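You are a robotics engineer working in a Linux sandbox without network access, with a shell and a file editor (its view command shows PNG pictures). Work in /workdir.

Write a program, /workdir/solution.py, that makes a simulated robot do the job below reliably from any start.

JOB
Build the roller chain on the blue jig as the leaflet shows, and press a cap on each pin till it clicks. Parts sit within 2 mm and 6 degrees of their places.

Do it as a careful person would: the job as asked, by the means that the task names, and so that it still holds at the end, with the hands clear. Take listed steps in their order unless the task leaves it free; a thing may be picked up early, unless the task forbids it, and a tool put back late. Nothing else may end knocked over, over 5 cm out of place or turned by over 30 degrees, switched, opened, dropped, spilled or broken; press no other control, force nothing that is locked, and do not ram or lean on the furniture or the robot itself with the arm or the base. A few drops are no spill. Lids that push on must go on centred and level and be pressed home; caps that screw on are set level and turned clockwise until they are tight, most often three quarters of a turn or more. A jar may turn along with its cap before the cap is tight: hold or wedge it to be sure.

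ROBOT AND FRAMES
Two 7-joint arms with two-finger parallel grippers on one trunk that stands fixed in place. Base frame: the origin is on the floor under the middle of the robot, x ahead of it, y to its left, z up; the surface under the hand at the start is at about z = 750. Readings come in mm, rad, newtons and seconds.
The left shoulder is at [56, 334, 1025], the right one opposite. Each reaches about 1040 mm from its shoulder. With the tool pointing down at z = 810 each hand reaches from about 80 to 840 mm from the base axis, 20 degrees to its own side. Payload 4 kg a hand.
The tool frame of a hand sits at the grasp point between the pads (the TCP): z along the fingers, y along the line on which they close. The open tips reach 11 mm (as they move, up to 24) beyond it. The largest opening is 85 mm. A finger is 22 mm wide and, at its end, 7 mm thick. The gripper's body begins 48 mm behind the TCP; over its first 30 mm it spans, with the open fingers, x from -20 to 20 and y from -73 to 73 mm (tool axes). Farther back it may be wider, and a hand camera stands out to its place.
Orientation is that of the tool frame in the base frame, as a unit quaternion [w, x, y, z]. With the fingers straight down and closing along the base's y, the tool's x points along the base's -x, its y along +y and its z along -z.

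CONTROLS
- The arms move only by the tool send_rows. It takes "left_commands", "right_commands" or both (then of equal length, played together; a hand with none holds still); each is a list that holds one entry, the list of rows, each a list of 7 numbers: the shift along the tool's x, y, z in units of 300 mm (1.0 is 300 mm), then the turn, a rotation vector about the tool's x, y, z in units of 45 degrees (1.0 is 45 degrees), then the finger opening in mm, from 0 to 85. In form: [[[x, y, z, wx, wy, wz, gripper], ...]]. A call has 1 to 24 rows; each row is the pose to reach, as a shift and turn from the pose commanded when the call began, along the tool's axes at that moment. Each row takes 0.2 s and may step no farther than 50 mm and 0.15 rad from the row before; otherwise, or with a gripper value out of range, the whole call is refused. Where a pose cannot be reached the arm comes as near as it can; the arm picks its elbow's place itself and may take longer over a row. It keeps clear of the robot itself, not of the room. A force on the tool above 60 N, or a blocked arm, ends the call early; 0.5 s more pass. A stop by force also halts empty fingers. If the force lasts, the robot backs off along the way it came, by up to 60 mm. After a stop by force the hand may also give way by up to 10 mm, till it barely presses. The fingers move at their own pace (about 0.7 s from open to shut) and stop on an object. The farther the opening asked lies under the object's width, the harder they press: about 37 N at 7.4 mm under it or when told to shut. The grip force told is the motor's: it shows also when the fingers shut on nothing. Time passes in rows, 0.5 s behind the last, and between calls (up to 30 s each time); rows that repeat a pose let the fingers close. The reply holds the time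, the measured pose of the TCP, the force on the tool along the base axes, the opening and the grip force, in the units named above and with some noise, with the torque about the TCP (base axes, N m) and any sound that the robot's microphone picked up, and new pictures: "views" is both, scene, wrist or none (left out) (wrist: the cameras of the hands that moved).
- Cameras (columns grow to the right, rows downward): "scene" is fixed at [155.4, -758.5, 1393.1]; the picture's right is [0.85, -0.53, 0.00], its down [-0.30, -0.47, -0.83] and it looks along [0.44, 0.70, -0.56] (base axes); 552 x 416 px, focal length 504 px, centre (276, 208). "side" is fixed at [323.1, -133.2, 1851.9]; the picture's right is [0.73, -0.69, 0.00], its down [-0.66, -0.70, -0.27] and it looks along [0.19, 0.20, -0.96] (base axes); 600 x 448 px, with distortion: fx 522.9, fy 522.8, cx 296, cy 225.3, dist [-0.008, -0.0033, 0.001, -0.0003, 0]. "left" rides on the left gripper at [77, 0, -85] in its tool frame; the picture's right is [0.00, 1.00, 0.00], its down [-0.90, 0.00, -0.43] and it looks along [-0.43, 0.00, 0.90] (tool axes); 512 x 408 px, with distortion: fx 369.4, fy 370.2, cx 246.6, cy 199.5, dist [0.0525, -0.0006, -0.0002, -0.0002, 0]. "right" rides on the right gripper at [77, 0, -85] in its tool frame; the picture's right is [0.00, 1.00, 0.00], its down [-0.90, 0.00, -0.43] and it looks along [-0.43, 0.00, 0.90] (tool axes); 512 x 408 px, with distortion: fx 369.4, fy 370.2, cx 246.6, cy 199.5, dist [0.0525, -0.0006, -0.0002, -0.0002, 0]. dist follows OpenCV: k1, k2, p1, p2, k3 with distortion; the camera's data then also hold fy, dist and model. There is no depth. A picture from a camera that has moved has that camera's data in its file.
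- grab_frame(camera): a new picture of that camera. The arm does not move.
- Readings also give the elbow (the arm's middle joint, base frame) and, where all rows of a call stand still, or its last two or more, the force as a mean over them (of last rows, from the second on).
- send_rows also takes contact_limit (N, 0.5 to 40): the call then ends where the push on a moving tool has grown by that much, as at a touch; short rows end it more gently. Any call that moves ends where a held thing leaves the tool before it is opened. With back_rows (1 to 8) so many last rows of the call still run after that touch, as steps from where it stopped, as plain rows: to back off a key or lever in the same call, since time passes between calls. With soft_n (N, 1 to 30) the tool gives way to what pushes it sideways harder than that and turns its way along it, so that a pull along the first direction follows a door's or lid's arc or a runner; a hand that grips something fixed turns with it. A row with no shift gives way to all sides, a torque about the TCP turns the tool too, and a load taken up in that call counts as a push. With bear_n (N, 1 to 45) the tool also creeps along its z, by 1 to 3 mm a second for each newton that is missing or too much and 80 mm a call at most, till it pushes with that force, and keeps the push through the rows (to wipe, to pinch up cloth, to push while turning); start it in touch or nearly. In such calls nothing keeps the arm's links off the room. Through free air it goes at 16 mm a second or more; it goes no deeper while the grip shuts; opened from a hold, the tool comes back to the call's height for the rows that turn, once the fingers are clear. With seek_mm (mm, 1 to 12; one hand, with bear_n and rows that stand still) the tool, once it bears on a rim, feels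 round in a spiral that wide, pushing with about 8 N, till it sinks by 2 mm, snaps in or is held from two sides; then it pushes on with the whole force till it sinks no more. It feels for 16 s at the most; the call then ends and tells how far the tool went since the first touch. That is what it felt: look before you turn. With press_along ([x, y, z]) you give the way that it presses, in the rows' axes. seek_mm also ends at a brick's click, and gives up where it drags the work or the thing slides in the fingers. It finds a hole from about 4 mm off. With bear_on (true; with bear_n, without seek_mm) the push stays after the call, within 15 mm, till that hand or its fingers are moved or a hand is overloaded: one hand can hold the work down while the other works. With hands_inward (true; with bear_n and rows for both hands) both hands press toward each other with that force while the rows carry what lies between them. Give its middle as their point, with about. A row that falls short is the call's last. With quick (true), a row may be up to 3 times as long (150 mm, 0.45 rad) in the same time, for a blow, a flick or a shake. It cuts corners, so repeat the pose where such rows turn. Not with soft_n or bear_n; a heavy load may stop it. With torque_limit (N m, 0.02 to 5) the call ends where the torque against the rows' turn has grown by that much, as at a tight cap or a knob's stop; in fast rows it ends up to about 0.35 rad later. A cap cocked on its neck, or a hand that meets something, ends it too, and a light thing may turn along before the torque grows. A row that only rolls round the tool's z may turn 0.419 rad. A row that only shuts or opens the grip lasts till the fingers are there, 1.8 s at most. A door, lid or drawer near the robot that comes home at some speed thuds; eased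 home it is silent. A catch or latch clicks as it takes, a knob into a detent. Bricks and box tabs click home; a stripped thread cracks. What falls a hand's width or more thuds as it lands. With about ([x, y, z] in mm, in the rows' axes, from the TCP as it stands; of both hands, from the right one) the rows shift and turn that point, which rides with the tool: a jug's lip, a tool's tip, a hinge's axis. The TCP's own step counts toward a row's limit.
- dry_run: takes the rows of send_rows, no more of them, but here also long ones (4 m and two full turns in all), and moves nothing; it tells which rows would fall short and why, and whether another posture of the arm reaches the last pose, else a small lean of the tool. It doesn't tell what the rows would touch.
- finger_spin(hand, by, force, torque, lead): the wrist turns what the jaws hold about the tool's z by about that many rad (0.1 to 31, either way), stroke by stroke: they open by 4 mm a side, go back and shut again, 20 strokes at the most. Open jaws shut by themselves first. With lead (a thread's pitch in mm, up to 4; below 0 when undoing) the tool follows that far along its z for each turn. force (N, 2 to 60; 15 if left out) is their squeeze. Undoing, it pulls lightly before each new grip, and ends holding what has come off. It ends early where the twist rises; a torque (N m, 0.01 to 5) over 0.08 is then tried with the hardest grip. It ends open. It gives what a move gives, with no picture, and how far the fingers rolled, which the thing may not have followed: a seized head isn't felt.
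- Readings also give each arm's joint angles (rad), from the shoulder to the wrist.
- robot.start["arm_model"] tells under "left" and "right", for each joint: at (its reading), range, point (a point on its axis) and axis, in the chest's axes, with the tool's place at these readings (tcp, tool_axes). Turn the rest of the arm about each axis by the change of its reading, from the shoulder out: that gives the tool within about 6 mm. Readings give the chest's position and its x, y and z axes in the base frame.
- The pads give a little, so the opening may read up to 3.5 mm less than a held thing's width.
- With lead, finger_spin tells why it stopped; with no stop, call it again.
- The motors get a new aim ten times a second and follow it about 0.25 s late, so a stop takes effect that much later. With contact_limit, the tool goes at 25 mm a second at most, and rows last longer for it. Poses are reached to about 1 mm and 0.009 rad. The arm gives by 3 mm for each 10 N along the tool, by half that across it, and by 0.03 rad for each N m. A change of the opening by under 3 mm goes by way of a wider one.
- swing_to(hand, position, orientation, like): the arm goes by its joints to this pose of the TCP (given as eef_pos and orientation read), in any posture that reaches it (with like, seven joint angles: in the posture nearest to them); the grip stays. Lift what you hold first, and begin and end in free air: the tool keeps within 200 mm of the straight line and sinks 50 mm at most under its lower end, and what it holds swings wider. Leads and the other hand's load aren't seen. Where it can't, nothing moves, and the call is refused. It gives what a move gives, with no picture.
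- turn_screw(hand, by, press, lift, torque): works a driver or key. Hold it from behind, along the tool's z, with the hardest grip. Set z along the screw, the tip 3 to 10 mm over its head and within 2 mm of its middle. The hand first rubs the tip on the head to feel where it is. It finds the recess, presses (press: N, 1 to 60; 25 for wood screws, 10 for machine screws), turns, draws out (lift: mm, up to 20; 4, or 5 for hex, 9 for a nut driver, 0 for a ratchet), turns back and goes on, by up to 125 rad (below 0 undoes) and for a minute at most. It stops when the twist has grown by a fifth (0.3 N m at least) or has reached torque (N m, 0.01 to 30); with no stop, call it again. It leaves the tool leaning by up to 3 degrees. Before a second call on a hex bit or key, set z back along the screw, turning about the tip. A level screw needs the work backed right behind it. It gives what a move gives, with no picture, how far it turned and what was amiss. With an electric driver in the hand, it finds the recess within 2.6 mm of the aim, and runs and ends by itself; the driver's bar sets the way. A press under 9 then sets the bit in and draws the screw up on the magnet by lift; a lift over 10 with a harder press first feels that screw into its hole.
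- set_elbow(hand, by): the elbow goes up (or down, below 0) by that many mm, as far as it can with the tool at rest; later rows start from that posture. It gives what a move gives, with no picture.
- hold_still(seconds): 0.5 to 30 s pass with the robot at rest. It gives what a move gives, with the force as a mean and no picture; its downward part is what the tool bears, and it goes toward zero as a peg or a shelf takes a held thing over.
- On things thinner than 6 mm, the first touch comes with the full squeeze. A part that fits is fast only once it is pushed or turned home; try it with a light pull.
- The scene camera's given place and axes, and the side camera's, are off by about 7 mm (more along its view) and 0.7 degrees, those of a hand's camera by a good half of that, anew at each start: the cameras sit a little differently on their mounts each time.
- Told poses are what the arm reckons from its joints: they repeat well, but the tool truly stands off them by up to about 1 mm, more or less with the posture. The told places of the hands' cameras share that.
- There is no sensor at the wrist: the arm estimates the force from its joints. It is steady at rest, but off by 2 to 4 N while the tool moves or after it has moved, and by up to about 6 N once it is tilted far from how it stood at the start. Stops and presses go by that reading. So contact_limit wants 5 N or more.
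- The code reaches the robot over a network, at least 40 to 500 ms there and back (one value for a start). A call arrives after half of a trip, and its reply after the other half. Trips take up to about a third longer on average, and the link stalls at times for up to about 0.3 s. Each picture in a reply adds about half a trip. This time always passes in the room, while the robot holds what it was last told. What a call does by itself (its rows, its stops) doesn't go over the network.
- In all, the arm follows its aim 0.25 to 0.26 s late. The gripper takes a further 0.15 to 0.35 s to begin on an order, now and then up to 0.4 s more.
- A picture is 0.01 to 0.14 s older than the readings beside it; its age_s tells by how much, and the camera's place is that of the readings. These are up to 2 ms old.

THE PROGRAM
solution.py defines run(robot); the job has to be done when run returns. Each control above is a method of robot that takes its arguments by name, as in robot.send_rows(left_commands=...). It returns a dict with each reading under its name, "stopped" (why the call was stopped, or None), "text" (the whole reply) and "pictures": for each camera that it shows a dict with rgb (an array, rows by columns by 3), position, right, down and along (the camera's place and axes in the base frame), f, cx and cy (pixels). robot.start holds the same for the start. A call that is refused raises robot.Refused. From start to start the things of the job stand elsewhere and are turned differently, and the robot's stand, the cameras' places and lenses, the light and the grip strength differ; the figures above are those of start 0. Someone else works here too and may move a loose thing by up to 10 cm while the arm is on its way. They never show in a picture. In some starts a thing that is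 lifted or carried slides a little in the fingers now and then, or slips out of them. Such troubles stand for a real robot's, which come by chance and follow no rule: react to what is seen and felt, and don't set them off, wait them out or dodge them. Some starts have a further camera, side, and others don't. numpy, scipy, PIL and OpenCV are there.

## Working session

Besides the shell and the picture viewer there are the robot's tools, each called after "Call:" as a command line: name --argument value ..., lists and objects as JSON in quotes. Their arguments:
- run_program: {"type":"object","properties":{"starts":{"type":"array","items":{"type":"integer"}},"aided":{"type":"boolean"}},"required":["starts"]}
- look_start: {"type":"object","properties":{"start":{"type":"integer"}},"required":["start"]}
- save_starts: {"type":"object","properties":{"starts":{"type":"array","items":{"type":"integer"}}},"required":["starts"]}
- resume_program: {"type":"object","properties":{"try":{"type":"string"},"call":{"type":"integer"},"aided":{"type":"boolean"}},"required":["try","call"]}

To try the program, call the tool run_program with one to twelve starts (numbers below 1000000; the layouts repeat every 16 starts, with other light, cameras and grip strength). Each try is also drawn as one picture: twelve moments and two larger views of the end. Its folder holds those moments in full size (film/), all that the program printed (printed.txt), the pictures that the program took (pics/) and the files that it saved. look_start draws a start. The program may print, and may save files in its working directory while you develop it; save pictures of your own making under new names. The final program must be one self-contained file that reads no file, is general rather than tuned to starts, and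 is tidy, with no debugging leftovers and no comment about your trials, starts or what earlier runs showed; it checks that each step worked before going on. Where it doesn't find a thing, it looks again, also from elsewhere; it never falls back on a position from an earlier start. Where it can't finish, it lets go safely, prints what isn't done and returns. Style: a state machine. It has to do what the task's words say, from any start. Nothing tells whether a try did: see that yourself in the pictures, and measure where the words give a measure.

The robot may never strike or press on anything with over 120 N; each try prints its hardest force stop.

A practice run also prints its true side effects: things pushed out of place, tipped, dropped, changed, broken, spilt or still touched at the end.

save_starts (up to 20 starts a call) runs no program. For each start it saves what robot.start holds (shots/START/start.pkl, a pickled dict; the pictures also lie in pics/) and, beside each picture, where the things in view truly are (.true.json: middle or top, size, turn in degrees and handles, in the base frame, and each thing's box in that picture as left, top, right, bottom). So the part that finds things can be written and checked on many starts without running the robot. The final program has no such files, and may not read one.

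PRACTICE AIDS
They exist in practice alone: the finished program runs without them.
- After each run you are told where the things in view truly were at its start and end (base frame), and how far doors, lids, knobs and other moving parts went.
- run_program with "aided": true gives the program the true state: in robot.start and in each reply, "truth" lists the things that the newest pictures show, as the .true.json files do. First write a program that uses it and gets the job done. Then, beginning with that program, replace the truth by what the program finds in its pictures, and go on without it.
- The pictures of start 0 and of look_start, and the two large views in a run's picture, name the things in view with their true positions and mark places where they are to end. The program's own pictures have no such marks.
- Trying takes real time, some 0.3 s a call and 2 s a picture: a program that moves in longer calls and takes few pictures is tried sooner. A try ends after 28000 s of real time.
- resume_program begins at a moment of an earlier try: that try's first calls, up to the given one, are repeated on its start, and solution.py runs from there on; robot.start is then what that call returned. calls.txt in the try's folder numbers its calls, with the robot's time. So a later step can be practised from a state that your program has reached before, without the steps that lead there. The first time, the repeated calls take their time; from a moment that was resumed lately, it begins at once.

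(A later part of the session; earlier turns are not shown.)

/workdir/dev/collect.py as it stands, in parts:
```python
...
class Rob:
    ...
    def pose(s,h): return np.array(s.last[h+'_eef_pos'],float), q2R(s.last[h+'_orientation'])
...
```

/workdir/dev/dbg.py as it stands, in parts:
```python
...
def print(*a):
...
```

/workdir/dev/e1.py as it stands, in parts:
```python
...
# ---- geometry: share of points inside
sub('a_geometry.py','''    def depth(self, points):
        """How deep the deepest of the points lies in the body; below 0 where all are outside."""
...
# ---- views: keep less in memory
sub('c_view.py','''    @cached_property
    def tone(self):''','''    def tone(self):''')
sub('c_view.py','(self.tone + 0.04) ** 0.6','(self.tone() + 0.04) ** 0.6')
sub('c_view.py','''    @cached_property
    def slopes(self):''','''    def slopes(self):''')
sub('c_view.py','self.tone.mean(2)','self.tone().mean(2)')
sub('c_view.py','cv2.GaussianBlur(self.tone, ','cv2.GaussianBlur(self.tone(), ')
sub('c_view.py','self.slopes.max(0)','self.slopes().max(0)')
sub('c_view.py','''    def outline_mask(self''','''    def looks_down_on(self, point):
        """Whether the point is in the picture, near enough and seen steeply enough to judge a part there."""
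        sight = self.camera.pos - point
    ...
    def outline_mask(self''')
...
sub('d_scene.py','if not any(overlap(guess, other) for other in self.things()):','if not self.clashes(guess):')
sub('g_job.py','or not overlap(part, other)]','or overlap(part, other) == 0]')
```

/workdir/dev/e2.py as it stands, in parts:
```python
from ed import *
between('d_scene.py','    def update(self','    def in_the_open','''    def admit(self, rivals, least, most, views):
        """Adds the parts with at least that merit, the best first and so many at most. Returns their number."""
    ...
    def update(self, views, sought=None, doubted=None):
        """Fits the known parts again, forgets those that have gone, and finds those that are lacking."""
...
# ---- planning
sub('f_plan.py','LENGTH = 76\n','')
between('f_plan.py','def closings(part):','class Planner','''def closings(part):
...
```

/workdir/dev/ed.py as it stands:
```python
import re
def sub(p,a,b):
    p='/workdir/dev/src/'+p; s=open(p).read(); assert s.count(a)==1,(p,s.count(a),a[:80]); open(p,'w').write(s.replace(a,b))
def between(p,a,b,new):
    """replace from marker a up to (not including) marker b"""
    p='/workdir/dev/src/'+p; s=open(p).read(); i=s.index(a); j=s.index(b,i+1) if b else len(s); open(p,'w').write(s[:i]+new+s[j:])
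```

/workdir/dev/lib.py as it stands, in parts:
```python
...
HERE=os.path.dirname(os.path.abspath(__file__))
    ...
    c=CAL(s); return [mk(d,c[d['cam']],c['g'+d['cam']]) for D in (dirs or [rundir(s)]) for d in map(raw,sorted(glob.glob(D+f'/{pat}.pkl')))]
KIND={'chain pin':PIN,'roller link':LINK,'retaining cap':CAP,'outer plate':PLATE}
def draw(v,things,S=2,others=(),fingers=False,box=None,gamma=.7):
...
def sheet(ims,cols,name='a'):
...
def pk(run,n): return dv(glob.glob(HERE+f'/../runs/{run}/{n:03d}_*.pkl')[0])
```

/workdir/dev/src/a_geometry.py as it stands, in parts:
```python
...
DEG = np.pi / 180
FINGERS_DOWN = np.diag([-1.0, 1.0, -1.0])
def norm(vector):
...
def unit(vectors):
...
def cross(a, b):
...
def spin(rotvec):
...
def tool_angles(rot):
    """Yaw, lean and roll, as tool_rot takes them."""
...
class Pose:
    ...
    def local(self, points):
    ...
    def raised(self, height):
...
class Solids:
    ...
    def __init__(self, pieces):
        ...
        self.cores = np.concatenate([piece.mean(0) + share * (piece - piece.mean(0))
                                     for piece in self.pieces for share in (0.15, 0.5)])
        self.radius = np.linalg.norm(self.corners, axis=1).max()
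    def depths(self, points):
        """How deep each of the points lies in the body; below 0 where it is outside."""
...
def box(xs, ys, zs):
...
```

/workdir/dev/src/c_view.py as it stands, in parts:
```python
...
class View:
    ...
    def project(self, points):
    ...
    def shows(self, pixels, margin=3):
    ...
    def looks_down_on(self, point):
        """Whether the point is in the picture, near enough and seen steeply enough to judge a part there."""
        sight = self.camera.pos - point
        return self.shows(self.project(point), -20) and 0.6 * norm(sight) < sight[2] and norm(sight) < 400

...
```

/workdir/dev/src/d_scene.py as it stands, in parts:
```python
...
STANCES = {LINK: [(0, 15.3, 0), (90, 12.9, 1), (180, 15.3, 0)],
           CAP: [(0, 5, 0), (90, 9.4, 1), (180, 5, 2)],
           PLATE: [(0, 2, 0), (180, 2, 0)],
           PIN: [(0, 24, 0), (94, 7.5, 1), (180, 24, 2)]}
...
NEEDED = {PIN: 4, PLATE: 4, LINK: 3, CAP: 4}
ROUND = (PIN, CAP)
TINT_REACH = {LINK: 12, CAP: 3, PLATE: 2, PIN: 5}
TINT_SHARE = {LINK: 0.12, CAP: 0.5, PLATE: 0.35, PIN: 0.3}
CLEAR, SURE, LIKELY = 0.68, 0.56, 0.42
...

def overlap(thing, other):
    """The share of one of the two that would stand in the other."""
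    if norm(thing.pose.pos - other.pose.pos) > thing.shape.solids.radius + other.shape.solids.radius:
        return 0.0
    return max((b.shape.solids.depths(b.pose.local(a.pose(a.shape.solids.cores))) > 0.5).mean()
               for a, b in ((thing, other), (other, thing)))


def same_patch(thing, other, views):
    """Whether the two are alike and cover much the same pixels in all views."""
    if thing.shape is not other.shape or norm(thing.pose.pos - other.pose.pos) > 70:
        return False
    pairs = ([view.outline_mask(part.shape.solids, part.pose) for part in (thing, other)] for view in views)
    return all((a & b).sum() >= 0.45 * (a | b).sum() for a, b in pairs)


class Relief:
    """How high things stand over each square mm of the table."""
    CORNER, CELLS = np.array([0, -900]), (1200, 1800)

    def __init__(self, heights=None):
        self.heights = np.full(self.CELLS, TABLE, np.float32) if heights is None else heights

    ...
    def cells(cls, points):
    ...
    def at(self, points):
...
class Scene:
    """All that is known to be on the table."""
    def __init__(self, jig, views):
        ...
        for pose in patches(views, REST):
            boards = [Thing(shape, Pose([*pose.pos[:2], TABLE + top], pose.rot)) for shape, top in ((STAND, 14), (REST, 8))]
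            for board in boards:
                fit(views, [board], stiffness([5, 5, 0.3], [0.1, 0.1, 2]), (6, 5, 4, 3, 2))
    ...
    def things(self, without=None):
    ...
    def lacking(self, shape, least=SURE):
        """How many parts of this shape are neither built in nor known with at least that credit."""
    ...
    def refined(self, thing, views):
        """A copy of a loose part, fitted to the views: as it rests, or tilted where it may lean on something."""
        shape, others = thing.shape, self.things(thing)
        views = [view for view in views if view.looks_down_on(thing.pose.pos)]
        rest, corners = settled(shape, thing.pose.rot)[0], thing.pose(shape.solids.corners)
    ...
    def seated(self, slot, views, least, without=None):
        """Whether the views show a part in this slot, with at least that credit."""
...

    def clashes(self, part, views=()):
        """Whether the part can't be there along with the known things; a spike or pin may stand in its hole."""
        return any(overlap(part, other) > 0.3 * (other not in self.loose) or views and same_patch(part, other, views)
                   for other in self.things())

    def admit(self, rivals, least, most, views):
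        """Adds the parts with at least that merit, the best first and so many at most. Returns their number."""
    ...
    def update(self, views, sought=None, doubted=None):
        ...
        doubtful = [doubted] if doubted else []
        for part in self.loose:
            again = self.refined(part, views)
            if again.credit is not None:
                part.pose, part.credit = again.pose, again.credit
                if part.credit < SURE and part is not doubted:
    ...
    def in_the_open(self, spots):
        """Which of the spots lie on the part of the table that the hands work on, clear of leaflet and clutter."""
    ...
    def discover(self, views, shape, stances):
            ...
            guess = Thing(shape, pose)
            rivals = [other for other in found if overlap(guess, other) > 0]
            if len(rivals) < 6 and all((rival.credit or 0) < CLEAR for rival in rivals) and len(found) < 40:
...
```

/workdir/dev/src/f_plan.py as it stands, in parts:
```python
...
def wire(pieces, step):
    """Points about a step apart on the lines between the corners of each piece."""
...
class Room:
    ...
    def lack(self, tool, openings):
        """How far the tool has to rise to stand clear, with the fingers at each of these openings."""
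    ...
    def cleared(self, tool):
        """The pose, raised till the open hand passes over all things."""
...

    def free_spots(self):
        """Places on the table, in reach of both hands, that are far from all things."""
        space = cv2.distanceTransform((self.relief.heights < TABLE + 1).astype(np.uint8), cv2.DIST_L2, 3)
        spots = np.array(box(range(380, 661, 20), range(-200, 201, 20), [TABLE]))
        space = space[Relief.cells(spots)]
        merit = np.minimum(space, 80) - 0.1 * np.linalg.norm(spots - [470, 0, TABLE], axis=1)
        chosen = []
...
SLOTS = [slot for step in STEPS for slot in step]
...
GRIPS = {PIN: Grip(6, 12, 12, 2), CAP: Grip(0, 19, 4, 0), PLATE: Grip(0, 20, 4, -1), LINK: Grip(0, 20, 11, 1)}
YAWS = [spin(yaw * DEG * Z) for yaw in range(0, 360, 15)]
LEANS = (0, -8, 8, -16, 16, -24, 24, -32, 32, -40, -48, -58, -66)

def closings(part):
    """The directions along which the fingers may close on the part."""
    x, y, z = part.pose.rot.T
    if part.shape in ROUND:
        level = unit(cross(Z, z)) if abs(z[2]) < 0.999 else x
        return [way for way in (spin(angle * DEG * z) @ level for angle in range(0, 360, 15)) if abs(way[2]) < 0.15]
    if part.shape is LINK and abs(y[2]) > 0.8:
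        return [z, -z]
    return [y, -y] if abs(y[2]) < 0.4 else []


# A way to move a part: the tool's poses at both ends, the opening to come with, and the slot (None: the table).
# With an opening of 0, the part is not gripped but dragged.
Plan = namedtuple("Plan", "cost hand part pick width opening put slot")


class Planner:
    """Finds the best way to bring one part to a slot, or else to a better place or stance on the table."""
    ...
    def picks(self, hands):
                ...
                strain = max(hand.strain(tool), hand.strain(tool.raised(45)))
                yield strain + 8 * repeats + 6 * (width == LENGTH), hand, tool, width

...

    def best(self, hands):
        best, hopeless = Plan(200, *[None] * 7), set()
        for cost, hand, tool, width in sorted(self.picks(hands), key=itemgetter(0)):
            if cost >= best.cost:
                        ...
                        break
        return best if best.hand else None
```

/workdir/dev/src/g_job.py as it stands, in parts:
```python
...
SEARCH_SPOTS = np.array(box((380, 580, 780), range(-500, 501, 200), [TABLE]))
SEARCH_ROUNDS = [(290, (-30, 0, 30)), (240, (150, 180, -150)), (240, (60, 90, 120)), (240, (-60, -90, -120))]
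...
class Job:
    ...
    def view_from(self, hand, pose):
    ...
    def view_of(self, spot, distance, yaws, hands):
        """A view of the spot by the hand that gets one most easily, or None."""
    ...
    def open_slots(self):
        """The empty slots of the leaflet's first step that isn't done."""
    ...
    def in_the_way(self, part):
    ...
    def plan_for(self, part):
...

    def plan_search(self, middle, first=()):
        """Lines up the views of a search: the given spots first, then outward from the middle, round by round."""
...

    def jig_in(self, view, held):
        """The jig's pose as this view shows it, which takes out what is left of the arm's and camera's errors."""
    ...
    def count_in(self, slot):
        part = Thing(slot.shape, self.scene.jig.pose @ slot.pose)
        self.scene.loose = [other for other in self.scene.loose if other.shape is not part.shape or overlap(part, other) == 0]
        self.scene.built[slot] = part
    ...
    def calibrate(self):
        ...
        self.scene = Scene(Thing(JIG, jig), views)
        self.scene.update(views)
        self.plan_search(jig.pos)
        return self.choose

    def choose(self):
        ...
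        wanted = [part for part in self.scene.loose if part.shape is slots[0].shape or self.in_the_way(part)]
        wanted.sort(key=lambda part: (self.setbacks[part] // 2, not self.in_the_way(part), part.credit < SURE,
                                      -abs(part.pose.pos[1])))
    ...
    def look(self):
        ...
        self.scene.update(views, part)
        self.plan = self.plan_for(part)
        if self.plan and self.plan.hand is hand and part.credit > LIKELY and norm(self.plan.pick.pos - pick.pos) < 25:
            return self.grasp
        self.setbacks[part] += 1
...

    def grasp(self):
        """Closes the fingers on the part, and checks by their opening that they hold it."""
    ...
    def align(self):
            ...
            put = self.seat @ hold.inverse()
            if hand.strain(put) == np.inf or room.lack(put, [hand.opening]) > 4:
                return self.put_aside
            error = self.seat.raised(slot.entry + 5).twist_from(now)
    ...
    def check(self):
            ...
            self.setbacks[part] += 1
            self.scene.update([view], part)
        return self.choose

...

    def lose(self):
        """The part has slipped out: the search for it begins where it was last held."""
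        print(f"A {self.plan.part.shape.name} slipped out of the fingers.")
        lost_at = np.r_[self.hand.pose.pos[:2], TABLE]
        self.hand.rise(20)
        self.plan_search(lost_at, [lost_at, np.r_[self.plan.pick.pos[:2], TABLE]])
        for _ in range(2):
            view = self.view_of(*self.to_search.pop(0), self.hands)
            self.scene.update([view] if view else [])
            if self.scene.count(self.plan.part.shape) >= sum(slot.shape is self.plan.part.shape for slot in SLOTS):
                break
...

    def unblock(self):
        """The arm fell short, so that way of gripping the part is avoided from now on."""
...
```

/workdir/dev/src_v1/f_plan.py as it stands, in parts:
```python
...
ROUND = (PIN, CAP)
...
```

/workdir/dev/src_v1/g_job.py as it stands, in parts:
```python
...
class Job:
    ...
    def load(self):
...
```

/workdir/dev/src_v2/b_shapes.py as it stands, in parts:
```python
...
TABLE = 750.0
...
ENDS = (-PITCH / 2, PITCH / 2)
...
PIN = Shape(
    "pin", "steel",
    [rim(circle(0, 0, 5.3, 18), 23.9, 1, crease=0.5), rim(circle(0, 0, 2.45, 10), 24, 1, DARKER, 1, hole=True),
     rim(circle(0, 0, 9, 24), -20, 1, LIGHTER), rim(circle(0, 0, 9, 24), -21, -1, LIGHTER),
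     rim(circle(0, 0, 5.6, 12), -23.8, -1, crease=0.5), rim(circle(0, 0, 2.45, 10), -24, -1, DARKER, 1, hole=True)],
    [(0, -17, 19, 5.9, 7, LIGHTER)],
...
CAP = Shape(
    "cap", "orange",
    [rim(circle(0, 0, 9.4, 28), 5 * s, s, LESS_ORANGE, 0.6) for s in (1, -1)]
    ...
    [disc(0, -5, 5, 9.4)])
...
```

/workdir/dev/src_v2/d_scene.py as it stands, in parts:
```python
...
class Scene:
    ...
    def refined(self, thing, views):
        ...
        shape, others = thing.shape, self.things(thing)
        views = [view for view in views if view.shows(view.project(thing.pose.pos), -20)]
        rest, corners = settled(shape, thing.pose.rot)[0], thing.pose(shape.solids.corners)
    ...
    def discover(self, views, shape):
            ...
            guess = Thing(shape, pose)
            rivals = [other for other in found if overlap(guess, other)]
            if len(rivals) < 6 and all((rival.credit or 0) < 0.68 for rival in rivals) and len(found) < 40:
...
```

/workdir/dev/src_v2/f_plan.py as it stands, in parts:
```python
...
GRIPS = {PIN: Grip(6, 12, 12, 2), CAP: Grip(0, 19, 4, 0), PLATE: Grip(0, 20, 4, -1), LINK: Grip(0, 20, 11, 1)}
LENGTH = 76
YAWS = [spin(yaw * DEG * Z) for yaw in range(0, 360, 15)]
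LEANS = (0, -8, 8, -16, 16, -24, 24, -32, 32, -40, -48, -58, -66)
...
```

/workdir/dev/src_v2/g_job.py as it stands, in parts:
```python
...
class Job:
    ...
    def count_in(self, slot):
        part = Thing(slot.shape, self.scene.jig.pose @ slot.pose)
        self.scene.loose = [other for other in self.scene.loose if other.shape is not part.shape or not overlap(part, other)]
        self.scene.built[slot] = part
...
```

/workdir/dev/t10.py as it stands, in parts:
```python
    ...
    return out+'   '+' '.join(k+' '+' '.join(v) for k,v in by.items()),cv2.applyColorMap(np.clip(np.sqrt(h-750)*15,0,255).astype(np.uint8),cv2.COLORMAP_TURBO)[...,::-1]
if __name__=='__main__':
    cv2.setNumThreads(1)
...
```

```bash
cd /workdir/dev; export OMP_NUM_THREADS=1 OPENBLAS_NUM_THREADS=1; cat > e3.py <<'E'
from ed import *
sub('f_plan.py','YAWS = [spin','LENGTH = 76\nYAWS = [spin')
between('f_plan.py','def closings(part):','# A way to move a part','''def closings(part):
    """The directions along which the fingers may close on the part, each with the part's width there."""
    x, y, z = part.pose.rot.T
    width = GRIPS[part.shape].width
    if part.shape in ROUND:
        level = unit(cross(Z, z)) if abs(z[2]) < 0.999 else x
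        ways = [spin(angle * DEG * z) @ level for angle in range(0, 360, 15)]
        return [(way, width) for way in ways if abs(way[2]) < 0.15]
    if part.shape is LINK and abs(y[2]) > 0.8:
        return [(x, LENGTH), (-x, LENGTH)]
    return [(y, width), (-y, width)] if abs(y[2]) < 0.4 else []


''')
sub('f_plan.py','yield strain + 8 * repeats + 6 * (width == LENGTH), hand','yield strain + 8 * repeats, hand')
sub('f_plan.py','''    def free_spots(self):
        """Places on the table, in reach of both hands, that are far from all things."""
        space = cv2.distanceTransform((self.relief.heights < TABLE + 1).astype(np.uint8), cv2.DIST_L2, 3)
        spots = np.array(box(range(380, 661, 20), range(-200, 201, 20), [TABLE]))
        space = space[Relief.cells(spots)]
''','''    @cached_property
    def space(self):
        """For each spot of the table, how far away the nearest thing is."""
        return Relief(cv2.distanceTransform((self.relief.heights < TABLE + 1).astype(np.uint8), cv2.DIST_L2, 3))

    def free_spots(self):
        """Places on the table, in reach of both hands, that are far from all things."""
        spots = np.array(box(range(380, 661, 20), range(-200, 201, 20), [TABLE]))
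        space = self.space.at(spots)
''')
sub('f_plan.py','''    def best(self, hands):
        best, hopeless = Plan(200, *[None] * 7), set()
''','''    def best_drag(self, hands):
        """The best way to draw the part into the open by pressing the shut finger tips on it."""
        body, best = self.part.pose(wire(self.part.shape.solids.pieces, 6)), NO_PLAN

        def jam(shift):
            return np.clip(self.room.relief.at(body + shift) - body[:, 2] - 1.5, 0, 6).mean()

        for along, yaw, length in product((0, -20, 20)[:1 if self.part.shape in ROUND else 3], YAWS, (30, 55, 85)):
            spot, shifts = self.part.pose(along * X), np.outer(np.linspace(0, length, length // 5), yaw @ X)
            top = body[np.linalg.norm((body - spot)[:, :2], axis=1) < 11, 2].max()
            cost = (DRAG_COST + 0.1 * (abs(along) + length) + 3 * sum(max(jam(shift) - jam(0), 0) for shift in shifts)
                    + np.clip(15 - self.room.space.at(body + shifts[-1]), 0, None).mean()
                    + 10 * sum(norm((spot + shifts[-1] - pose.pos)[:2]) < 30 for pose in self.failed))
            if cost < best.cost and self.scene.in_the_open(body + shifts[-1]).all():
                for hand, turn in product(hands, YAWS[::6]):
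                    pick = Pose([*spot[:2], top + tip_reach(0)], turn @ yaw @ FINGERS_DOWN)
                    path = [Pose(pick.pos + shift, pick.rot) for shift in shifts]
                    total = cost + max(hand.strain(path[0]), hand.strain(path[-1]))
                    if total < best.cost:
                        total += 3 * max(self.room.lack(tool, [0]) for tool in path)
                    if total < best.cost:
                        best = Plan(total, hand, self.part, pick, 0, 0, path[-1], None)
        return best

    def best(self, hands):
        plan = self.best_grip(hands)
        if plan.cost > DRAG_COST and (self.part.shape is PLATE or plan is NO_PLAN):
            plan = min(plan, self.best_drag(hands), key=itemgetter(0))
        return plan if plan.hand else None

    def best_grip(self, hands):
        best, hopeless = NO_PLAN, set()
''')
sub('f_plan.py','        return best if best.hand else None\n','        return best\n')
sub('f_plan.py','opening put slot")\n','opening put slot")\nNO_PLAN = Plan(200, *[None] * 7)\nEASY_COST, DRAG_COST = 6, 12\n')
# ---- job
between('g_job.py','    def plan_search(self','    def jig_in','''    def plan_search(self, middle):
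        """Lines up the views of a search: outward from the middle, round by round."""
        spots = sorted(SEARCH_SPOTS, key=lambda spot: norm(spot - middle))
        self.to_search = [(spot, distance, yaws) for distance, yaws in SEARCH_ROUNDS for spot in spots]

    def turns_up(self, shape, spot, distance, yaws):
        """Looks at the spot, and tells whether a part of this shape has turned up there."""
        known, view = list(self.scene.loose), self.view_of(spot, distance, yaws, self.hands)
        if not view:
            return False
        for slot in self.open_slots():
            if slot.shape is shape and shape is not CAP and self.scene.seated(slot, [view], SURE):
                self.count_in(slot)
                return True
        self.scene.update([view], shape)
        return any(part.shape is shape and part not in known for part in self.scene.loose)

''')
between('g_job.py','        wanted.sort(','    def grasp(self','''        wanted.sort(key=lambda part: (part.credit < SURE, norm(part.pose.pos - self.scene.jig.pose.pos)))
        options = []
        for plan in filter(None, map(self.plan_for, sorted(wanted, key=self.in_the_way, reverse=True))):
            options.append((plan.cost + 3 * self.setbacks[plan.part] - 100 * self.in_the_way(plan.part), plan))
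            if options[-1][0] < EASY_COST:
                break
        if not options:
            return self.search
        self.plan = min(options, key=itemgetter(0))[1]
        return self.look

    def search(self):
        """Looks at one place after the other until a part of the wanted kind turns up."""
        shape = self.open_slots()[0].shape
        while self.to_search:
            if self.turns_up(shape, *self.to_search.pop(0)):
                return self.choose
        print(f"No {shape.name} was found that the hands can take.")
        return self.finish

    def trace(self):
        """Looks for a part that has gone, from all sides, around where it was last."""
        shape, last_seen = self.plan.part.shape, np.r_[self.plan.part.pose.pos[:2], TABLE]
        self.plan_search(last_seen)
        for distance, yaws in SEARCH_ROUNDS:
            if self.scene.lacking(shape, 0) <= 0 or self.turns_up(shape, last_seen, distance, yaws):
                break
        return self.choose

    def look(self):
        """Takes two close looks at the part, and plans the grip from them."""
        hand, part, pick = self.plan.hand, self.plan.part, self.plan.pick
        self.tries += 1
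        room = self.room()
        beside = min((room.cleared(pick @ Pose([0, y, -100])) for y in (-70, 70)), key=hand.strain)
        views = [self.view_from(hand, pose) for pose in (beside, room.cleared(pick @ Pose(-75 * Z)))
                 if hand.strain(pose) < np.inf]
        self.scene.update(views, part.shape, part)
        if part not in self.scene.loose:
            return self.trace
        plan = self.plan_for(part)
        if plan and plan.hand is hand and part.credit > LIKELY and norm(plan.pick.pos - pick.pos) < 25:
            self.plan = plan
            return self.grasp if plan.opening else self.drag
        self.setbacks[part] += 1
        return self.choose

    def drag(self):
        """Presses the shut finger tips on a part that can't be gripped, and draws it into the open."""
        hand, plan = self.hand, self.plan
        shift = plan.put.pos - plan.pick.pos
        hand.open(0)
        hand.travel(plan.pick.raised(15), self.room())
        if hand.lower(plan.pick.raised(-15), 6):
            hand.move(Pose(hand.pose.pos + shift, hand.pose.rot), 5, bear_n=8, soft_n=15)
        hand.rise(40)
        self.failed_picks.append(plan.put)
        self.scene.loose.remove(plan.part)
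        plan.part.pose = Pose(plan.part.pose.pos + shift / 2, plan.part.pose.rot)
        return self.trace

''')
sub('g_job.py','''        self.plan = self.plan_for(part)
        return self.look if self.plan else self.choose
''','''        return self.choose
''')
sub('g_job.py','''            if hand.strain(put) == np.inf or room.lack(put, [hand.opening]) > 4:
''','''            slid = put.distance(self.plan.put, 50) > 6
            if slid and (hand.strain(put) == np.inf or room.lack(put, [hand.opening]) > 4):
''')
sub('g_job.py','self.scene.update([view], part)\n','self.scene.update([view], part.shape, part)\n')
between('g_job.py','    def lose(self):','    def unblock','''    def lose(self):
        """The part has slipped out, a little before the hand came to a stop."""
        part, hand = self.plan.part, self.hand
        print(f"A {part.shape.name} slipped out of the fingers.")
        back = self.plan.pick.pos - hand.pose.pos
        part.pose = Pose(hand.pose.pos + unit(back) * min(norm(back), 40))
        hand.rise(20)
        return self.trace

''')
sub('g_job.py','''        self.scene.update(views)
        self.plan_search''','''        self.scene.update(views)
        self.surveys.clear()
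        self.plan_search''')
E
python3 e3.py; python3 t31.py 015_start18 | head -5; time python3 t10.py | cut -c1-230
```

```text
import 95 MB 0.4s
views 102 MB 0.4s
scene 194 MB 1.8s
update 195 MB 15.4s
room 195 MB 15.4s
0 t 1.2 11.2 [('pin s', [600.3, 310.0], 0.67), ('plate', [650.4, -274.3], 0.52)]
   FALSE plate [ 640. -196.  761.] 0.59 tilt 0
   MISS pin [544. 379. 774.]
   MISS plate [ 637. -195.  770.]
   MISS pin [797. 142. 774.]
   MISS pin [774.   9. 774.]
   MISS cap [ 529. -300.  755.]
   link 0.65/1 0.62/1 0.60/1 cap 0.85/1 0.83/1 0.80/1 plate 0.68/1 0.68/2 0.43/1 pin 0.68/0
1 t 1.2 9.9 [('pin s', [599.5, 209.6], 0.72), ('plate', [634.5, -390.1], 0.43)]
   FALSE plate [ 642. -363.  760.] 0.60 tilt 0
   FALSE plate [ 629. -474.  760.] 0.57 tilt 0
   MISS plate [ 638. -363.  770.]
   MISS pin [806. 243. 774.]
   MISS plate [ 626. -470.  770.]
   MISS link [498.  -24.  765.3]
   MISS link [839.  156.  765.3]
   MISS cap [ 772. -281.  755.]
   MISS cap [ 510. -526.  755.]
   MISS cap [ 492. -231.  755.]
   link 0.66/1 cap 0.74/1 plate 0.58/1 0.57/1 pin 0.68/2T94 0.58/0 0.55/1
2 t 1.1 9.8 [('pin s', [502.0, 221.2], 0.67), ('plate', [585.1, -344.4], 0.5)]
   FALSE plate [ 624. -276.  760.] 0.64 tilt 0
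   MISS plate [ 619. -271.  770.]
   MISS pin [520. 208. 788.]
   MISS plate [ 596. -319.  770.]
   MISS plate [ 573. -368.  770.]
   MISS plate [ 550. -417.  770.]
   MISS link [574.  132.  765.3]
   MISS cap [ 481. -433.  755.]
   MISS cap [ 468. -154.  755.]
   link 0.68/0 0.65/0 cap 0.84/2 0.78/2 pin 0.71/1 0.56/0 0.56/1
3 t 1.1 10.2 [('pin s', [549.8, 210.3], 0.68), ('plate', [671.9, -362.4], 0.48)]
   FALSE plate [ 722. -433.  760.] 0.75 tilt 4
   FALSE plate [ 691. -386.  760.] 0.63 tilt 4
   MISS pin [623. 157. 774.]
   MISS plate [ 629. -294.  770.]
   MISS pin [493. 342. 774.]
   MISS pin [540.  80. 774.]
   MISS plate [ 716. -430.  770.]
   MISS cap [751.   1. 755.]
   MISS cap [ 534. -481.  755.]
   MISS cap [ 563. -286.  755.]
   link 0.68/0 0.66/1 0.64/0 cap 0.81/1 plate 0.71/0 0.67/1 pin 0.64/1
4 t 1.1 8.1 [('plate', [468.9, -366.6], 0.15), ('pin s', [499.1, 259.7], 0.68)]
   FALSE plate [ 457. -398.  760.] 0.70 tilt 0
   MISS plate [ 513. -307.  770.]
   MISS pin [560. 294. 774.]
   MISS link [582.  215.  765.3]
   MISS cap [475. -18. 755.]
   link 0.68/0 0.66/1 cap 0.85/0 0.82/0 0.82/0 plate 0.75/1 0.75/8T6 0.66/1 pin 0.66/1 0.53/1 0.52/1
5 t 1.1 8.6 [('plate', [560.9, -337.2], 0.4), ('pin s', [599.2, 309.7], 0.62)]
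   MISS pin [506. 245. 774.]
   MISS plate [ 549. -257.  770.]
   MISS pin [807. 235. 774.]
   MISS plate [ 557. -311.  770.]
   MISS plate [ 565. -364.  770.]
   MISS plate [ 573. -418.  770.]
   MISS link [531.  -21.  765.3]
   MISS link [771.  -21.  765.3]
   MISS cap [ 761. -121.  755.]
   MISS cap [805. 129. 755.]
   link 0.68/2 cap 0.80/1 0.77/1 pin 0.61/0 0.58/0
6 t 1.1 9.6 [('plate', [450.5, -258.6], 0.46), ('pin s', [548.7, 259.5], 0.7)]
   FALSE plate [ 409. -326.  760.] 0.56 tilt 0
   MISS plate [ 494. -190.  770.]
   MISS plate [ 465. -236.  770.]
   MISS plate [ 406. -327.  770.]
   MISS link [560.  449.  765.3]
   MISS link [450.   -1.  765.3]
   MISS cap [512.  24. 755.]
   link 0.66/1 cap 0.84/1 0.84/1 0.82/0 plate 0.49/0 pin 0.60/1 0.60/1 0.48/1 0.46/1
7 t 1.2 10.4 [('plate', [566.7, -294.0], 0.48), ('pin s', [599.9, 259.9], 0.63)]
   MISS pin [547. 236. 774.]
   MISS plate [ 538. -218.  770.]
   MISS plate [ 557. -269.  770.]
   MISS plate [ 576. -319.  770.]
   MISS pin [509.  90. 774.]
   MISS link [763.  414.  765.3]
   MISS link [736.  247.  765.3]
   MISS cap [537.  29. 755.]
   MISS cap [740.  -6. 755.]
   link 0.68/1 cap 0.85/1 0.83/1 plate 0.66/1 pin 0.76/0 0.63/0
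8 t 1.2 11.0 [('pin s', [600.6, 260.9], 0.68), ('plate', [619.6, -321.5], 0.45)]
   MISS pin [781. 360. 774.]
   MISS pin [532. 355. 774.]
   MISS link [506.  -50.  765.3]
   MISS link [ 782.  -137.   765.3]
   MISS cap [ 453. -176.  755.]
   MISS cap [ 766. -240.  755.]
   MISS cap [ 463. -293.  755.]
   link 0.72/1 cap 0.85/2 plate 0.67/6T8 0.65/1 0.64/1 0.61/1T5 pin 0.71/2 0.66/0
9 t 1.2 9.7 [('plate', [559.9, -450.4], 0.46), ('pin s', [549.1, 160.3], 0.69)]
   MISS plate [ 567. -370.  770.]
   MISS plate [ 562. -423.  770.]
   MISS pin [534.  44. 774.]
   MISS plate [ 558. -477.  770.]
   MISS link [769.  180.  765.3]
   link 0.78/1 0.72/1 cap 0.86/0 0.85/1 0.85/0 0.82/1 plate 0.48/1T7 pin 0.75/0 0.62/1 0.62/1
11 t 1.3 10.4 [('pin s', [598.6, 210.0], 0.72), ('plate', [670.8, -394.7], 0.47)]
   MISS pin [542. 163. 774.]
   MISS pin [801. -50. 774.]
   MISS link [537.  -23.  765.3]
   MISS cap [755. -76. 755.]
   MISS cap [ 486. -347.  755.]
   link 0.70/2 0.67/1 cap 0.85/1 0.80/0 plate 0.74/0 0.70/0 0.68/0 0.68/1 pin 0.66/1 0.64/1
12 t 1.2 9.5 [('plate', [410.3, -400.2], 0.45), ('pin s', [499.8, 210.1], 0.64)]
   FALSE plate [ 380. -478.  760.] 0.59 tilt 0
   MISS pin [538.  -2. 786.]
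   MISS pin [544. -50. 786.]
   MISS plate [ 377. -474.  770.]
   link 0.79/1 0.70/1 0.60/1 cap 0.78/1 0.76/2 0.75/1 0.72/1 plate 0.61/6T8 0.57/1 0.44/1 pin 0.57/1 0.52/1
13 t 1.2 10.8 [('plate', [550.9, -359.1], 0.44), ('pin s', [550.4, 260.1], 0.6)]
   MISS plate [ 537. -280.  770.]
   MISS pin [479. 222. 774.]
   MISS plate [ 547. -333.  770.]
   MISS plate [ 556. -386.  770.]
   MISS pin [545. 377. 774.]
   MISS plate [ 565. -439.  770.]
   MISS cap [ 765. -148.  755.]
   MISS cap [ 778. -267.  755.]
   link 0.66/0 0.66/0 0.64/1 cap 0.84/1 0.77/0 pin 0.66/1 0.49/1
14 t 1.2 10.5 [('plate', [387.6, -196.2], 0.66), ('pin s', [501.9, 310.0], 0.61)]
   FALSE plate [ 387. -226.  760.] 0.63 tilt 0
   FALSE plate [ 382. -274.  760.] 0.60 tilt 0
   MISS plate [ 385. -223.  770.]
   MISS plate [ 380. -277.  770.]
   MISS cap [434. -49. 755.]
   link 0.67/2 0.64/1 0.62/2 cap 0.86/1 0.85/1 0.83/2 plate 0.62/1 0.61/1 pin 0.66/2 0.64/2 0.61/1 0.47/1
15 t 1.2 10.1 [('pin s', [550.0, 309.6], 0.73), ('plate', [576.5, -315.5], 0.49)]
   MISS pin [772. 251. 774.]
   MISS plate [ 572. -234.  770.]
   MISS plate [ 575. -288.  770.]
   MISS plate [ 578. -342.  770.]
   MISS pin [516. -19. 774.]
   MISS cap [ 516. -148.  755.]
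   MISS cap [ 465. -346.  755.]
   MISS cap [ 412. -239.  755.]
   link 0.77/1 0.72/0 0.71/1 cap 0.84/0 plate 0.65/1 pin 0.81/1 0.64/1
real	1m29.788s
user	2m46.819s
sys	0m0.515s
```

```bash
cd /workdir/dev; export OMP_NUM_THREADS=1 OPENBLAS_NUM_THREADS=1; python3 - <<'E'
from ed import *
sub('c_view.py',' and norm(sight) < 400','')
sub('c_view.py','in the picture, near enough and seen steeply enough','in the picture, and seen steeply enough')
E
time python3 t10.py | grep -v " t [0-9]" | cut -c1-200 | head -40
```

```text
   link 0.64/1 0.63/1 0.60/1 cap 0.82/1 0.81/1 0.80/1 0.78/1 plate 0.71/1 0.69/1 0.58/0 0.49/1 pin 0.69/0 0.69/1 0.59/1 0.58/1
   link 0.65/1 0.59/1 0.57/1 cap 0.76/1 0.72/1 0.70/1 0.69/1 plate 0.60/1 0.59/1 0.57/1 0.49/1 pin 0.61/0 0.60/2T94 0.54/1 0.53/1
   FALSE plate [ 556. -419.  760.] 0.74 tilt 4
   MISS plate [ 619. -271.  770.]
   link 0.68/0 0.66/0 0.63/0 cap 0.81/1 0.79/1 0.79/1 0.76/1 plate 0.66/0 0.66/1 0.63/1 pin 0.71/0 0.67/1 0.57/1 0.56/1
   link 0.66/0 0.61/1 0.61/0 cap 0.79/1 0.78/1 0.75/0 0.75/1 plate 0.72/1 0.72/2 0.68/1 0.55/0T3 pin 0.62/1 0.56/0 0.51/0 0.44/0
   FALSE plate [ 457. -398.  760.] 0.70 tilt 0
   MISS plate [ 453. -397.  770.]
   link 0.66/0 0.64/1 0.59/1 cap 0.82/0 0.82/0 0.81/1 0.80/0 plate 0.75/8T6 0.73/1 0.67/1 pin 0.68/0 0.54/1 0.54/1 0.49/1
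   FALSE plate [ 563. -309.  760.] 0.71 tilt 0
   MISS plate [ 557. -311.  770.]
   link 0.70/1 0.63/1 0.62/0 cap 0.84/1 0.79/1 0.78/1 0.76/1 plate 0.68/1 0.67/1 0.65/1 pin 0.71/1 0.62/0 0.60/0 0.57/1
   link 0.65/1 0.61/1 0.57/2 cap 0.84/1 0.83/1 0.82/1 0.81/1 plate 0.67/1 0.56/0 0.52/1T5 0.50/0 pin 0.61/1 0.59/1 0.53/0 0.52/1
   link 0.69/1 0.68/1 0.65/1 cap 0.85/1 0.82/1 0.82/1 0.81/1 plate 0.72/0 0.68/1 0.65/1 0.64/1 pin 0.74/0 0.62/0 0.62/1 0.60/0
   link 0.71/1 0.67/2 0.66/1 cap 0.85/1 0.83/1 0.83/2 0.83/2 plate 0.73/2 0.68/1 0.66/1 0.58/1T3 pin 0.69/2 0.66/1 0.61/1 0.56/1
   FALSE plate [ 560. -536.  760.] 0.73 tilt 0
   MISS plate [ 554. -531.  770.]
   link 0.76/0 0.72/1 0.70/0 cap 0.86/0 0.84/0 0.84/1 0.82/1 plate 0.72/0T3 0.70/0 0.70/1 pin 0.67/1 0.62/1 0.62/1 0.60/1
   link 0.68/2 0.68/1 0.62/1 cap 0.82/1 0.81/1 0.80/1 0.80/0 plate 0.75/1 0.72/1 0.71/1 0.70/2 pin 0.73/1 0.64/1 0.62/1 0.61/1
   FALSE plate [ 380. -478.  760.] 0.59 tilt 0
   MISS plate [ 377. -474.  770.]
   link 0.67/1 0.62/1 0.58/1 cap 0.76/1 0.75/2 0.73/1 0.72/1 plate 0.61/6T8 0.57/2T3 0.45/1 pin 0.64/0 0.57/1 0.53/1 0.51/1
   FALSE plate [ 553. -331.  760.] 0.73 tilt 0
   MISS plate [ 547. -333.  770.]
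   link 0.66/1 0.64/1 0.62/1 cap 0.82/1 0.80/0 0.79/1 0.78/0 plate 0.69/0 0.68/0 0.68/1 pin 0.68/1 0.67/1 0.60/0 0.52/1
   FALSE plate [ 397. -115.  760.] 0.56 tilt 0
   MISS plate [ 385. -223.  770.]
   link 0.63/2 0.62/1 0.61/2 cap 0.84/1 0.84/1 0.84/1 0.84/1 plate 0.63/1 0.60/1 0.52/1 pin 0.65/1 0.61/2 0.60/1 0.55/1
   link 0.71/1 0.70/0 0.68/1 cap 0.83/1 0.83/1 0.83/1 0.82/1 plate 0.71/1 0.71/1 0.67/1 0.66/1 pin 0.72/1 0.72/1 0.68/0 0.57/1
real	1m55.602s
user	3m34.588s
sys	0m0.411s
```

```bash
cd /workdir/dev; export OMP_NUM_THREADS=1 OPENBLAS_NUM_THREADS=1; python3 - <<'E'
from ed import *
sub('a_geometry.py','for share in (0.15, 0.5)','for share in (0.15, 0.65)')
between('d_scene.py','def overlap(thing, other):','class Relief','''def overlap(thing, other):
    """Whether the two would stand in each other, elsewhere than in a bore."""
    if norm(thing.pose.pos - other.pose.pos) > thing.shape.solids.radius + other.shape.solids.radius:
        return False
    shared = np.concatenate([cores[b.shape.solids.depths(b.pose.local(cores)) > 1]
                             for a, b in ((thing, other), (other, thing)) for cores in [a.pose(a.shape.solids.cores)]])
    for part in (thing, other):
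        for x, radius in BORES.get(part.shape, ()):
            shared = shared[np.linalg.norm(part.pose.local(shared)[:, :2] - [x, 0], axis=1) > radius]
    return len(shared) > 0


def same_patch(thing, other, views):
    """Whether the two are alike and cover much the same pixels in one of the views."""
    if thing.shape is not other.shape or norm(thing.pose.pos - other.pose.pos) > 60:
        return False
    pairs = ([view.outline_mask(part.shape.solids, part.pose) for part in (thing, other)] for view in views
             if view.looks_down_on(thing.pose.pos))
    return any((a & b).sum() > 0.5 * (a | b).sum() for a, b in pairs)


''')
sub('d_scene.py','ROUND = (PIN, CAP)\n','BORES = {PIN: [(0, 3)], PLATE: [(x, 7) for x in ENDS], LINK: [(x, 7) for x in ENDS]}\nROUND = (PIN, CAP)\n')
between('d_scene.py','    def clashes(self','    def admit','''    def clashes(self, part, views=()):
        return any(overlap(part, other) or same_patch(part, other, views) for other in self.things())

''')
sub('d_scene.py','if overlap(guess, other) > 0]','if overlap(guess, other)]')
sub('g_job.py','or overlap(part, other) == 0]','or not overlap(part, other)]')
sub('d_scene.py','views = [view for view in views if view.looks_down_on(thing.pose.pos)]','views = [view for view in views if view.shows(view.project(thing.pose.pos), -20)]')
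sub('d_scene.py','''        for part in self.loose:
            again = self.refined(part, views)
            if again.credit is not None:
''','''        for part in self.loose:
            again = self.refined(part, views) if any(view.looks_down_on(part.pose.pos) for view in views) else None
            if again and again.credit is not None:
''')
E
time python3 t10.py | grep -v " t [0-9]" | cut -c1-200 | head -40
```

```text
   link 0.64/1 0.63/1 0.60/1 cap 0.82/1 0.81/1 0.80/1 0.78/1 plate 0.71/1 0.68/1 0.58/0 0.49/1 pin 0.69/0 0.69/1 0.59/1 0.58/1
   link 0.65/1 0.59/1 0.57/1 cap 0.76/1 0.72/1 0.70/1 0.69/1 plate 0.59/1 0.59/1 0.57/1 0.49/1 pin 0.61/0 0.60/2T94 0.54/1 0.53/1
   link 0.68/0 0.66/0 0.63/0 cap 0.81/1 0.79/1 0.79/1 0.76/1 plate 0.66/0 0.66/1 0.62/1 0.59/1 pin 0.71/0 0.67/1 0.57/1 0.56/1
   link 0.66/0 0.61/1 0.61/0 cap 0.79/1 0.78/1 0.75/0 0.75/1 plate 0.70/0 0.70/0 0.68/1 0.54/0 pin 0.62/1 0.56/0 0.51/0 0.44/0
   link 0.66/0 0.64/1 0.59/1 cap 0.82/0 0.82/0 0.81/1 0.80/0 plate 0.73/1 0.67/1 0.67/1 0.66/1 pin 0.68/0 0.54/1 0.54/1 0.49/1
   link 0.70/1 0.63/1 0.62/0 cap 0.84/1 0.79/1 0.78/1 0.76/1 plate 0.67/0 0.66/1 0.65/1 0.63/1 pin 0.71/1 0.62/0 0.60/0 0.57/0
   link 0.65/1 0.61/1 0.57/2 cap 0.84/1 0.83/1 0.82/1 0.81/1 plate 0.67/1 0.56/0 0.51/1 0.50/0 pin 0.61/1 0.59/1 0.53/0 0.52/1
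   link 0.69/1 0.68/1 0.65/1 cap 0.85/1 0.82/1 0.82/1 0.81/1 plate 0.72/0 0.67/1 0.65/1 0.63/1 pin 0.74/0 0.62/0 0.62/1 0.60/0
   link 0.71/1 0.67/2 0.58/1 cap 0.85/1 0.83/1 0.83/2 0.83/2 plate 0.72/2 0.68/1 0.66/1 0.58/2 pin 0.69/2 0.66/1 0.61/1 0.56/1
   link 0.76/0 0.72/1 0.70/0 cap 0.86/0 0.84/0 0.84/1 0.82/1 plate 0.71/0 0.70/1 0.70/1 0.53/0 pin 0.67/1 0.62/1 0.62/1 0.60/1
   link 0.68/2 0.68/1 0.62/1 cap 0.82/1 0.81/1 0.80/1 0.80/0 plate 0.74/0 0.70/0 0.70/1 0.69/1 pin 0.73/1 0.63/1 0.62/1 0.61/1
   link 0.67/1 0.62/1 0.58/1 cap 0.76/1 0.75/2 0.73/1 0.72/1 plate 0.57/0 0.57/1 0.52/2 0.45/1 pin 0.64/0 0.57/1 0.52/1 0.51/1
   link 0.66/1 0.64/1 0.62/1 cap 0.82/1 0.80/0 0.79/1 0.78/0 plate 0.68/0 0.68/0 0.67/1 0.66/1 pin 0.68/1 0.67/1 0.60/0 0.52/1
   link 0.63/2 0.62/1 0.61/2 cap 0.84/1 0.84/1 0.84/1 0.84/1 plate 0.63/1 0.60/1 0.52/1 0.50/0 pin 0.65/1 0.61/2 0.60/1 0.55/1
   link 0.71/1 0.70/0 0.68/1 cap 0.83/1 0.83/1 0.83/1 0.82/1 plate 0.71/1 0.71/1 0.67/1 0.66/1 pin 0.72/1 0.72/1 0.68/0 0.57/1
real	1m49.436s
user	3m22.138s
sys	0m0.435s
```

```bash
cd /workdir/dev; export OMP_NUM_THREADS=1 OPENBLAS_NUM_THREADS=1; python3 - <<'E'
from ed import *
sub('d_scene.py','''            boards = [Thing(shape, Pose([*pose.pos[:2], TABLE + top], pose.rot)) for shape, top in ((STAND, 14), (REST, 8))]
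''','''            boards = [Thing(shape, Pose([*pose([x, y, 0])[:2], TABLE + top], pose.rot))
                      for shape, top in ((STAND, 14), (REST, 8)) for x, y in product((-8, 0, 8), (-5, 0, 5))]
''')
E
cat >> lib.py <<'E'
class _R: pass
def hands_of(s):
    r=_R(); r.start=pickle.load(open(HERE+f'/../shots/{s}/start.pkl','rb')); r.start.setdefault('text',''); return [Hand(r,h) for h in('left','right')]
def scene_of(v):
    sc=Scene.__new__(Scene); K=known(v); sc.jig=K[0]; sc.boards=[t for t in K if t.shape in(STAND,REST)]
    sc.built={next(x for x in SLOTS if x.name==t.built):t for t in K if t.built}; sc.loose=[t for t in K if t.shape in STANCES and not t.built]; sc.around=Relief(); return sc
def ft(t): return f"{t.shape.name}{t.pose.pos.round()}y{np.degrees(np.arctan2(t.pose.rot[1,0],t.pose.rot[0,0])):.0f}t{np.degrees(np.arccos(np.clip(t.pose.rot[2, 2], -1, 1))):.0f}c{t.credit or 0:.2f}"
def fpl(p): return p and f"{'grip' if p.opening else 'DRAG'} {p.hand.name[0]} c{p.cost:.0f} {(tool_angles(p.pick.rot)/DEG).round()} {p.slot.name if p.slot else (p.put.pos-p.pick.pos).round()}"
E
cat > t32.py <<'E'
from lib import *
from multiprocessing import Pool
def one(a):
    run,ns=a; V=[pk(run,n) for n in ns]; sc=scene_of(V[0]); H=hands_of(0)
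    sc.loose=[t for t in sc.loose if t.shape is not PLATE]; t0=time.time(); sc.update(V,PLATE); t1=time.time()
    P=[t for t in sc.loose if t.shape is PLATE]
    o=f"{run} {ns} {t1-t0:.1f}s truth "+str([(t['centre'],t['yaw'],t['tilt']) for t in V[-1].d['truth'] if t['name']=='outer plate' and all(norm(np.subtract(t['centre'],b.pose.pos))>4 for b in sc.built.values())])
    for t in P:
        t0=time.time(); p=Planner(sc,t,[x for x in SLOTS if x.shape is PLATE and x not in sc.built][:2],[]).best(H); o+=f"\n    {ft(t)} {fpl(p)} {time.time()-t0:.1f}s"
    return o,draw(V[-1],P,1)
if __name__=='__main__':
    cv2.setNumThreads(1)
    A=[(r,tuple(map(int,n.split(',')))) for r,n in (x.split(':') for x in sys.argv[1:])]
    R=Pool(2).map(one,A,1)
    for o,_ in R: print(o)
    sheet([i for _,i in R],3)
E
python3 t32.py 014_start0:249,251 014_start0:270,272 014_start0:282,284 014_start0:270 015_start18:141 015_start18:154,156; python3 t10.py 4 5 | grep " t "
```

```text
014_start0 (249, 251) 12.9s truth [([615.0, -174.0, 765.0], 2.0, 49), ([650.0, -162.0, 759.0], 0.0, 38)]
    plate[ 650. -162.  759.]y0t41c0.58 DRAG r c23 [180.   0.   0.] [30.  0.  0.] 1.0s
    plate[ 635. -191.  783.]y94t35c0.48 grip r c4 [-84.  16.   7.] upper plate 1 0.2s
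014_start0 (270, 272) 12.1s truth [([627.0, -181.0, 763.0], 2.0, 67), ([641.0, -165.0, 758.0], 0.0, 32)]
    plate[ 642. -164.  756.]y-0t3c0.53 DRAG r c91 [180.   0.   0.] [-85.   0.   0.] 1.3s
    plate[ 627. -183.  773.]y-180t69c0.49 DRAG r c20 [180.   0.   0.] [-55.   0.   0.] 0.2s
014_start0 (282, 284) 16.6s truth [([627.0, -181.0, 763.0], 2.0, 67), ([641.0, -165.0, 758.0], 0.0, 32)]
    plate[ 641. -164.  759.]y-0t31c0.63 DRAG r c50 [165.   0.   0.] [-82.  22.   0.] 0.7s
    plate[ 626. -180.  764.]y-177t59c0.58 DRAG r c20 [180.   0.   0.] [-55.   0.   0.] 0.2s
014_start0 (270,) 4.2s truth [([627.0, -181.0, 763.0], 2.0, 67), ([641.0, -165.0, 758.0], 0.0, 32)]
    plate[ 641. -165.  759.]y1t22c0.58 DRAG r c23 [180.   0.   0.] [-85.   0.   0.] 0.4s
015_start18 (141,) 0.9s truth [([620.0, -270.0, 770.0], -25.0, 0), ([596.0, -319.0, 770.0], -25.0, 0), ([573.0, -368.0, 770.0], -26.0, 0), ([540.0, -378.0, 767.0], -13.0, 25)]
    plate[ 597. -319.  770.]y155t0c0.83 grip r c0 [155.   0.   0.] lower plate 2 0.1s
    plate[ 621. -270.  770.]y155t0c0.82 grip r c0 [155.  -0.  -0.] lower plate 2 0.1s
    plate[ 574. -367.  770.]y154t0c0.73 DRAG r c23 [165.   0.   0.] [ 82. -22.   0.] 0.5s
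    plate[ 541. -378.  768.]y168t21c0.72 DRAG r c18 [165.   0.   0.] [-53.  14.   0.] 0.3s
015_start18 (154, 156) 7.0s truth [([621.0, -271.0, 770.0], -25.0, 0), ([598.0, -320.0, 770.0], -25.0, 0), ([574.0, -369.0, 770.0], -29.0, 0), ([508.0, -379.0, 757.0], -20.0, 7)]
    plate[ 598. -320.  770.]y155t0c0.74 grip r c0 [155.   0.   0.] lower plate 2 0.1s
    plate[ 574. -369.  770.]y151t0c0.72 grip r c0 [151.  -0.   0.] lower plate 2 0.1s
    plate[ 508. -380.  756.]y161t9c0.70 grip r c1 [161.  -8.   1.] lower plate 2 0.1s
4 t 3.0 12.3 [('plate', [467.9, -374.0], 0.47), ('pin s', [499.1, 259.7], 0.68)]
5 t 3.1 13.4 [('plate', [560.9, -337.2], 0.39), ('pin s', [599.2, 309.7], 0.62)]
```

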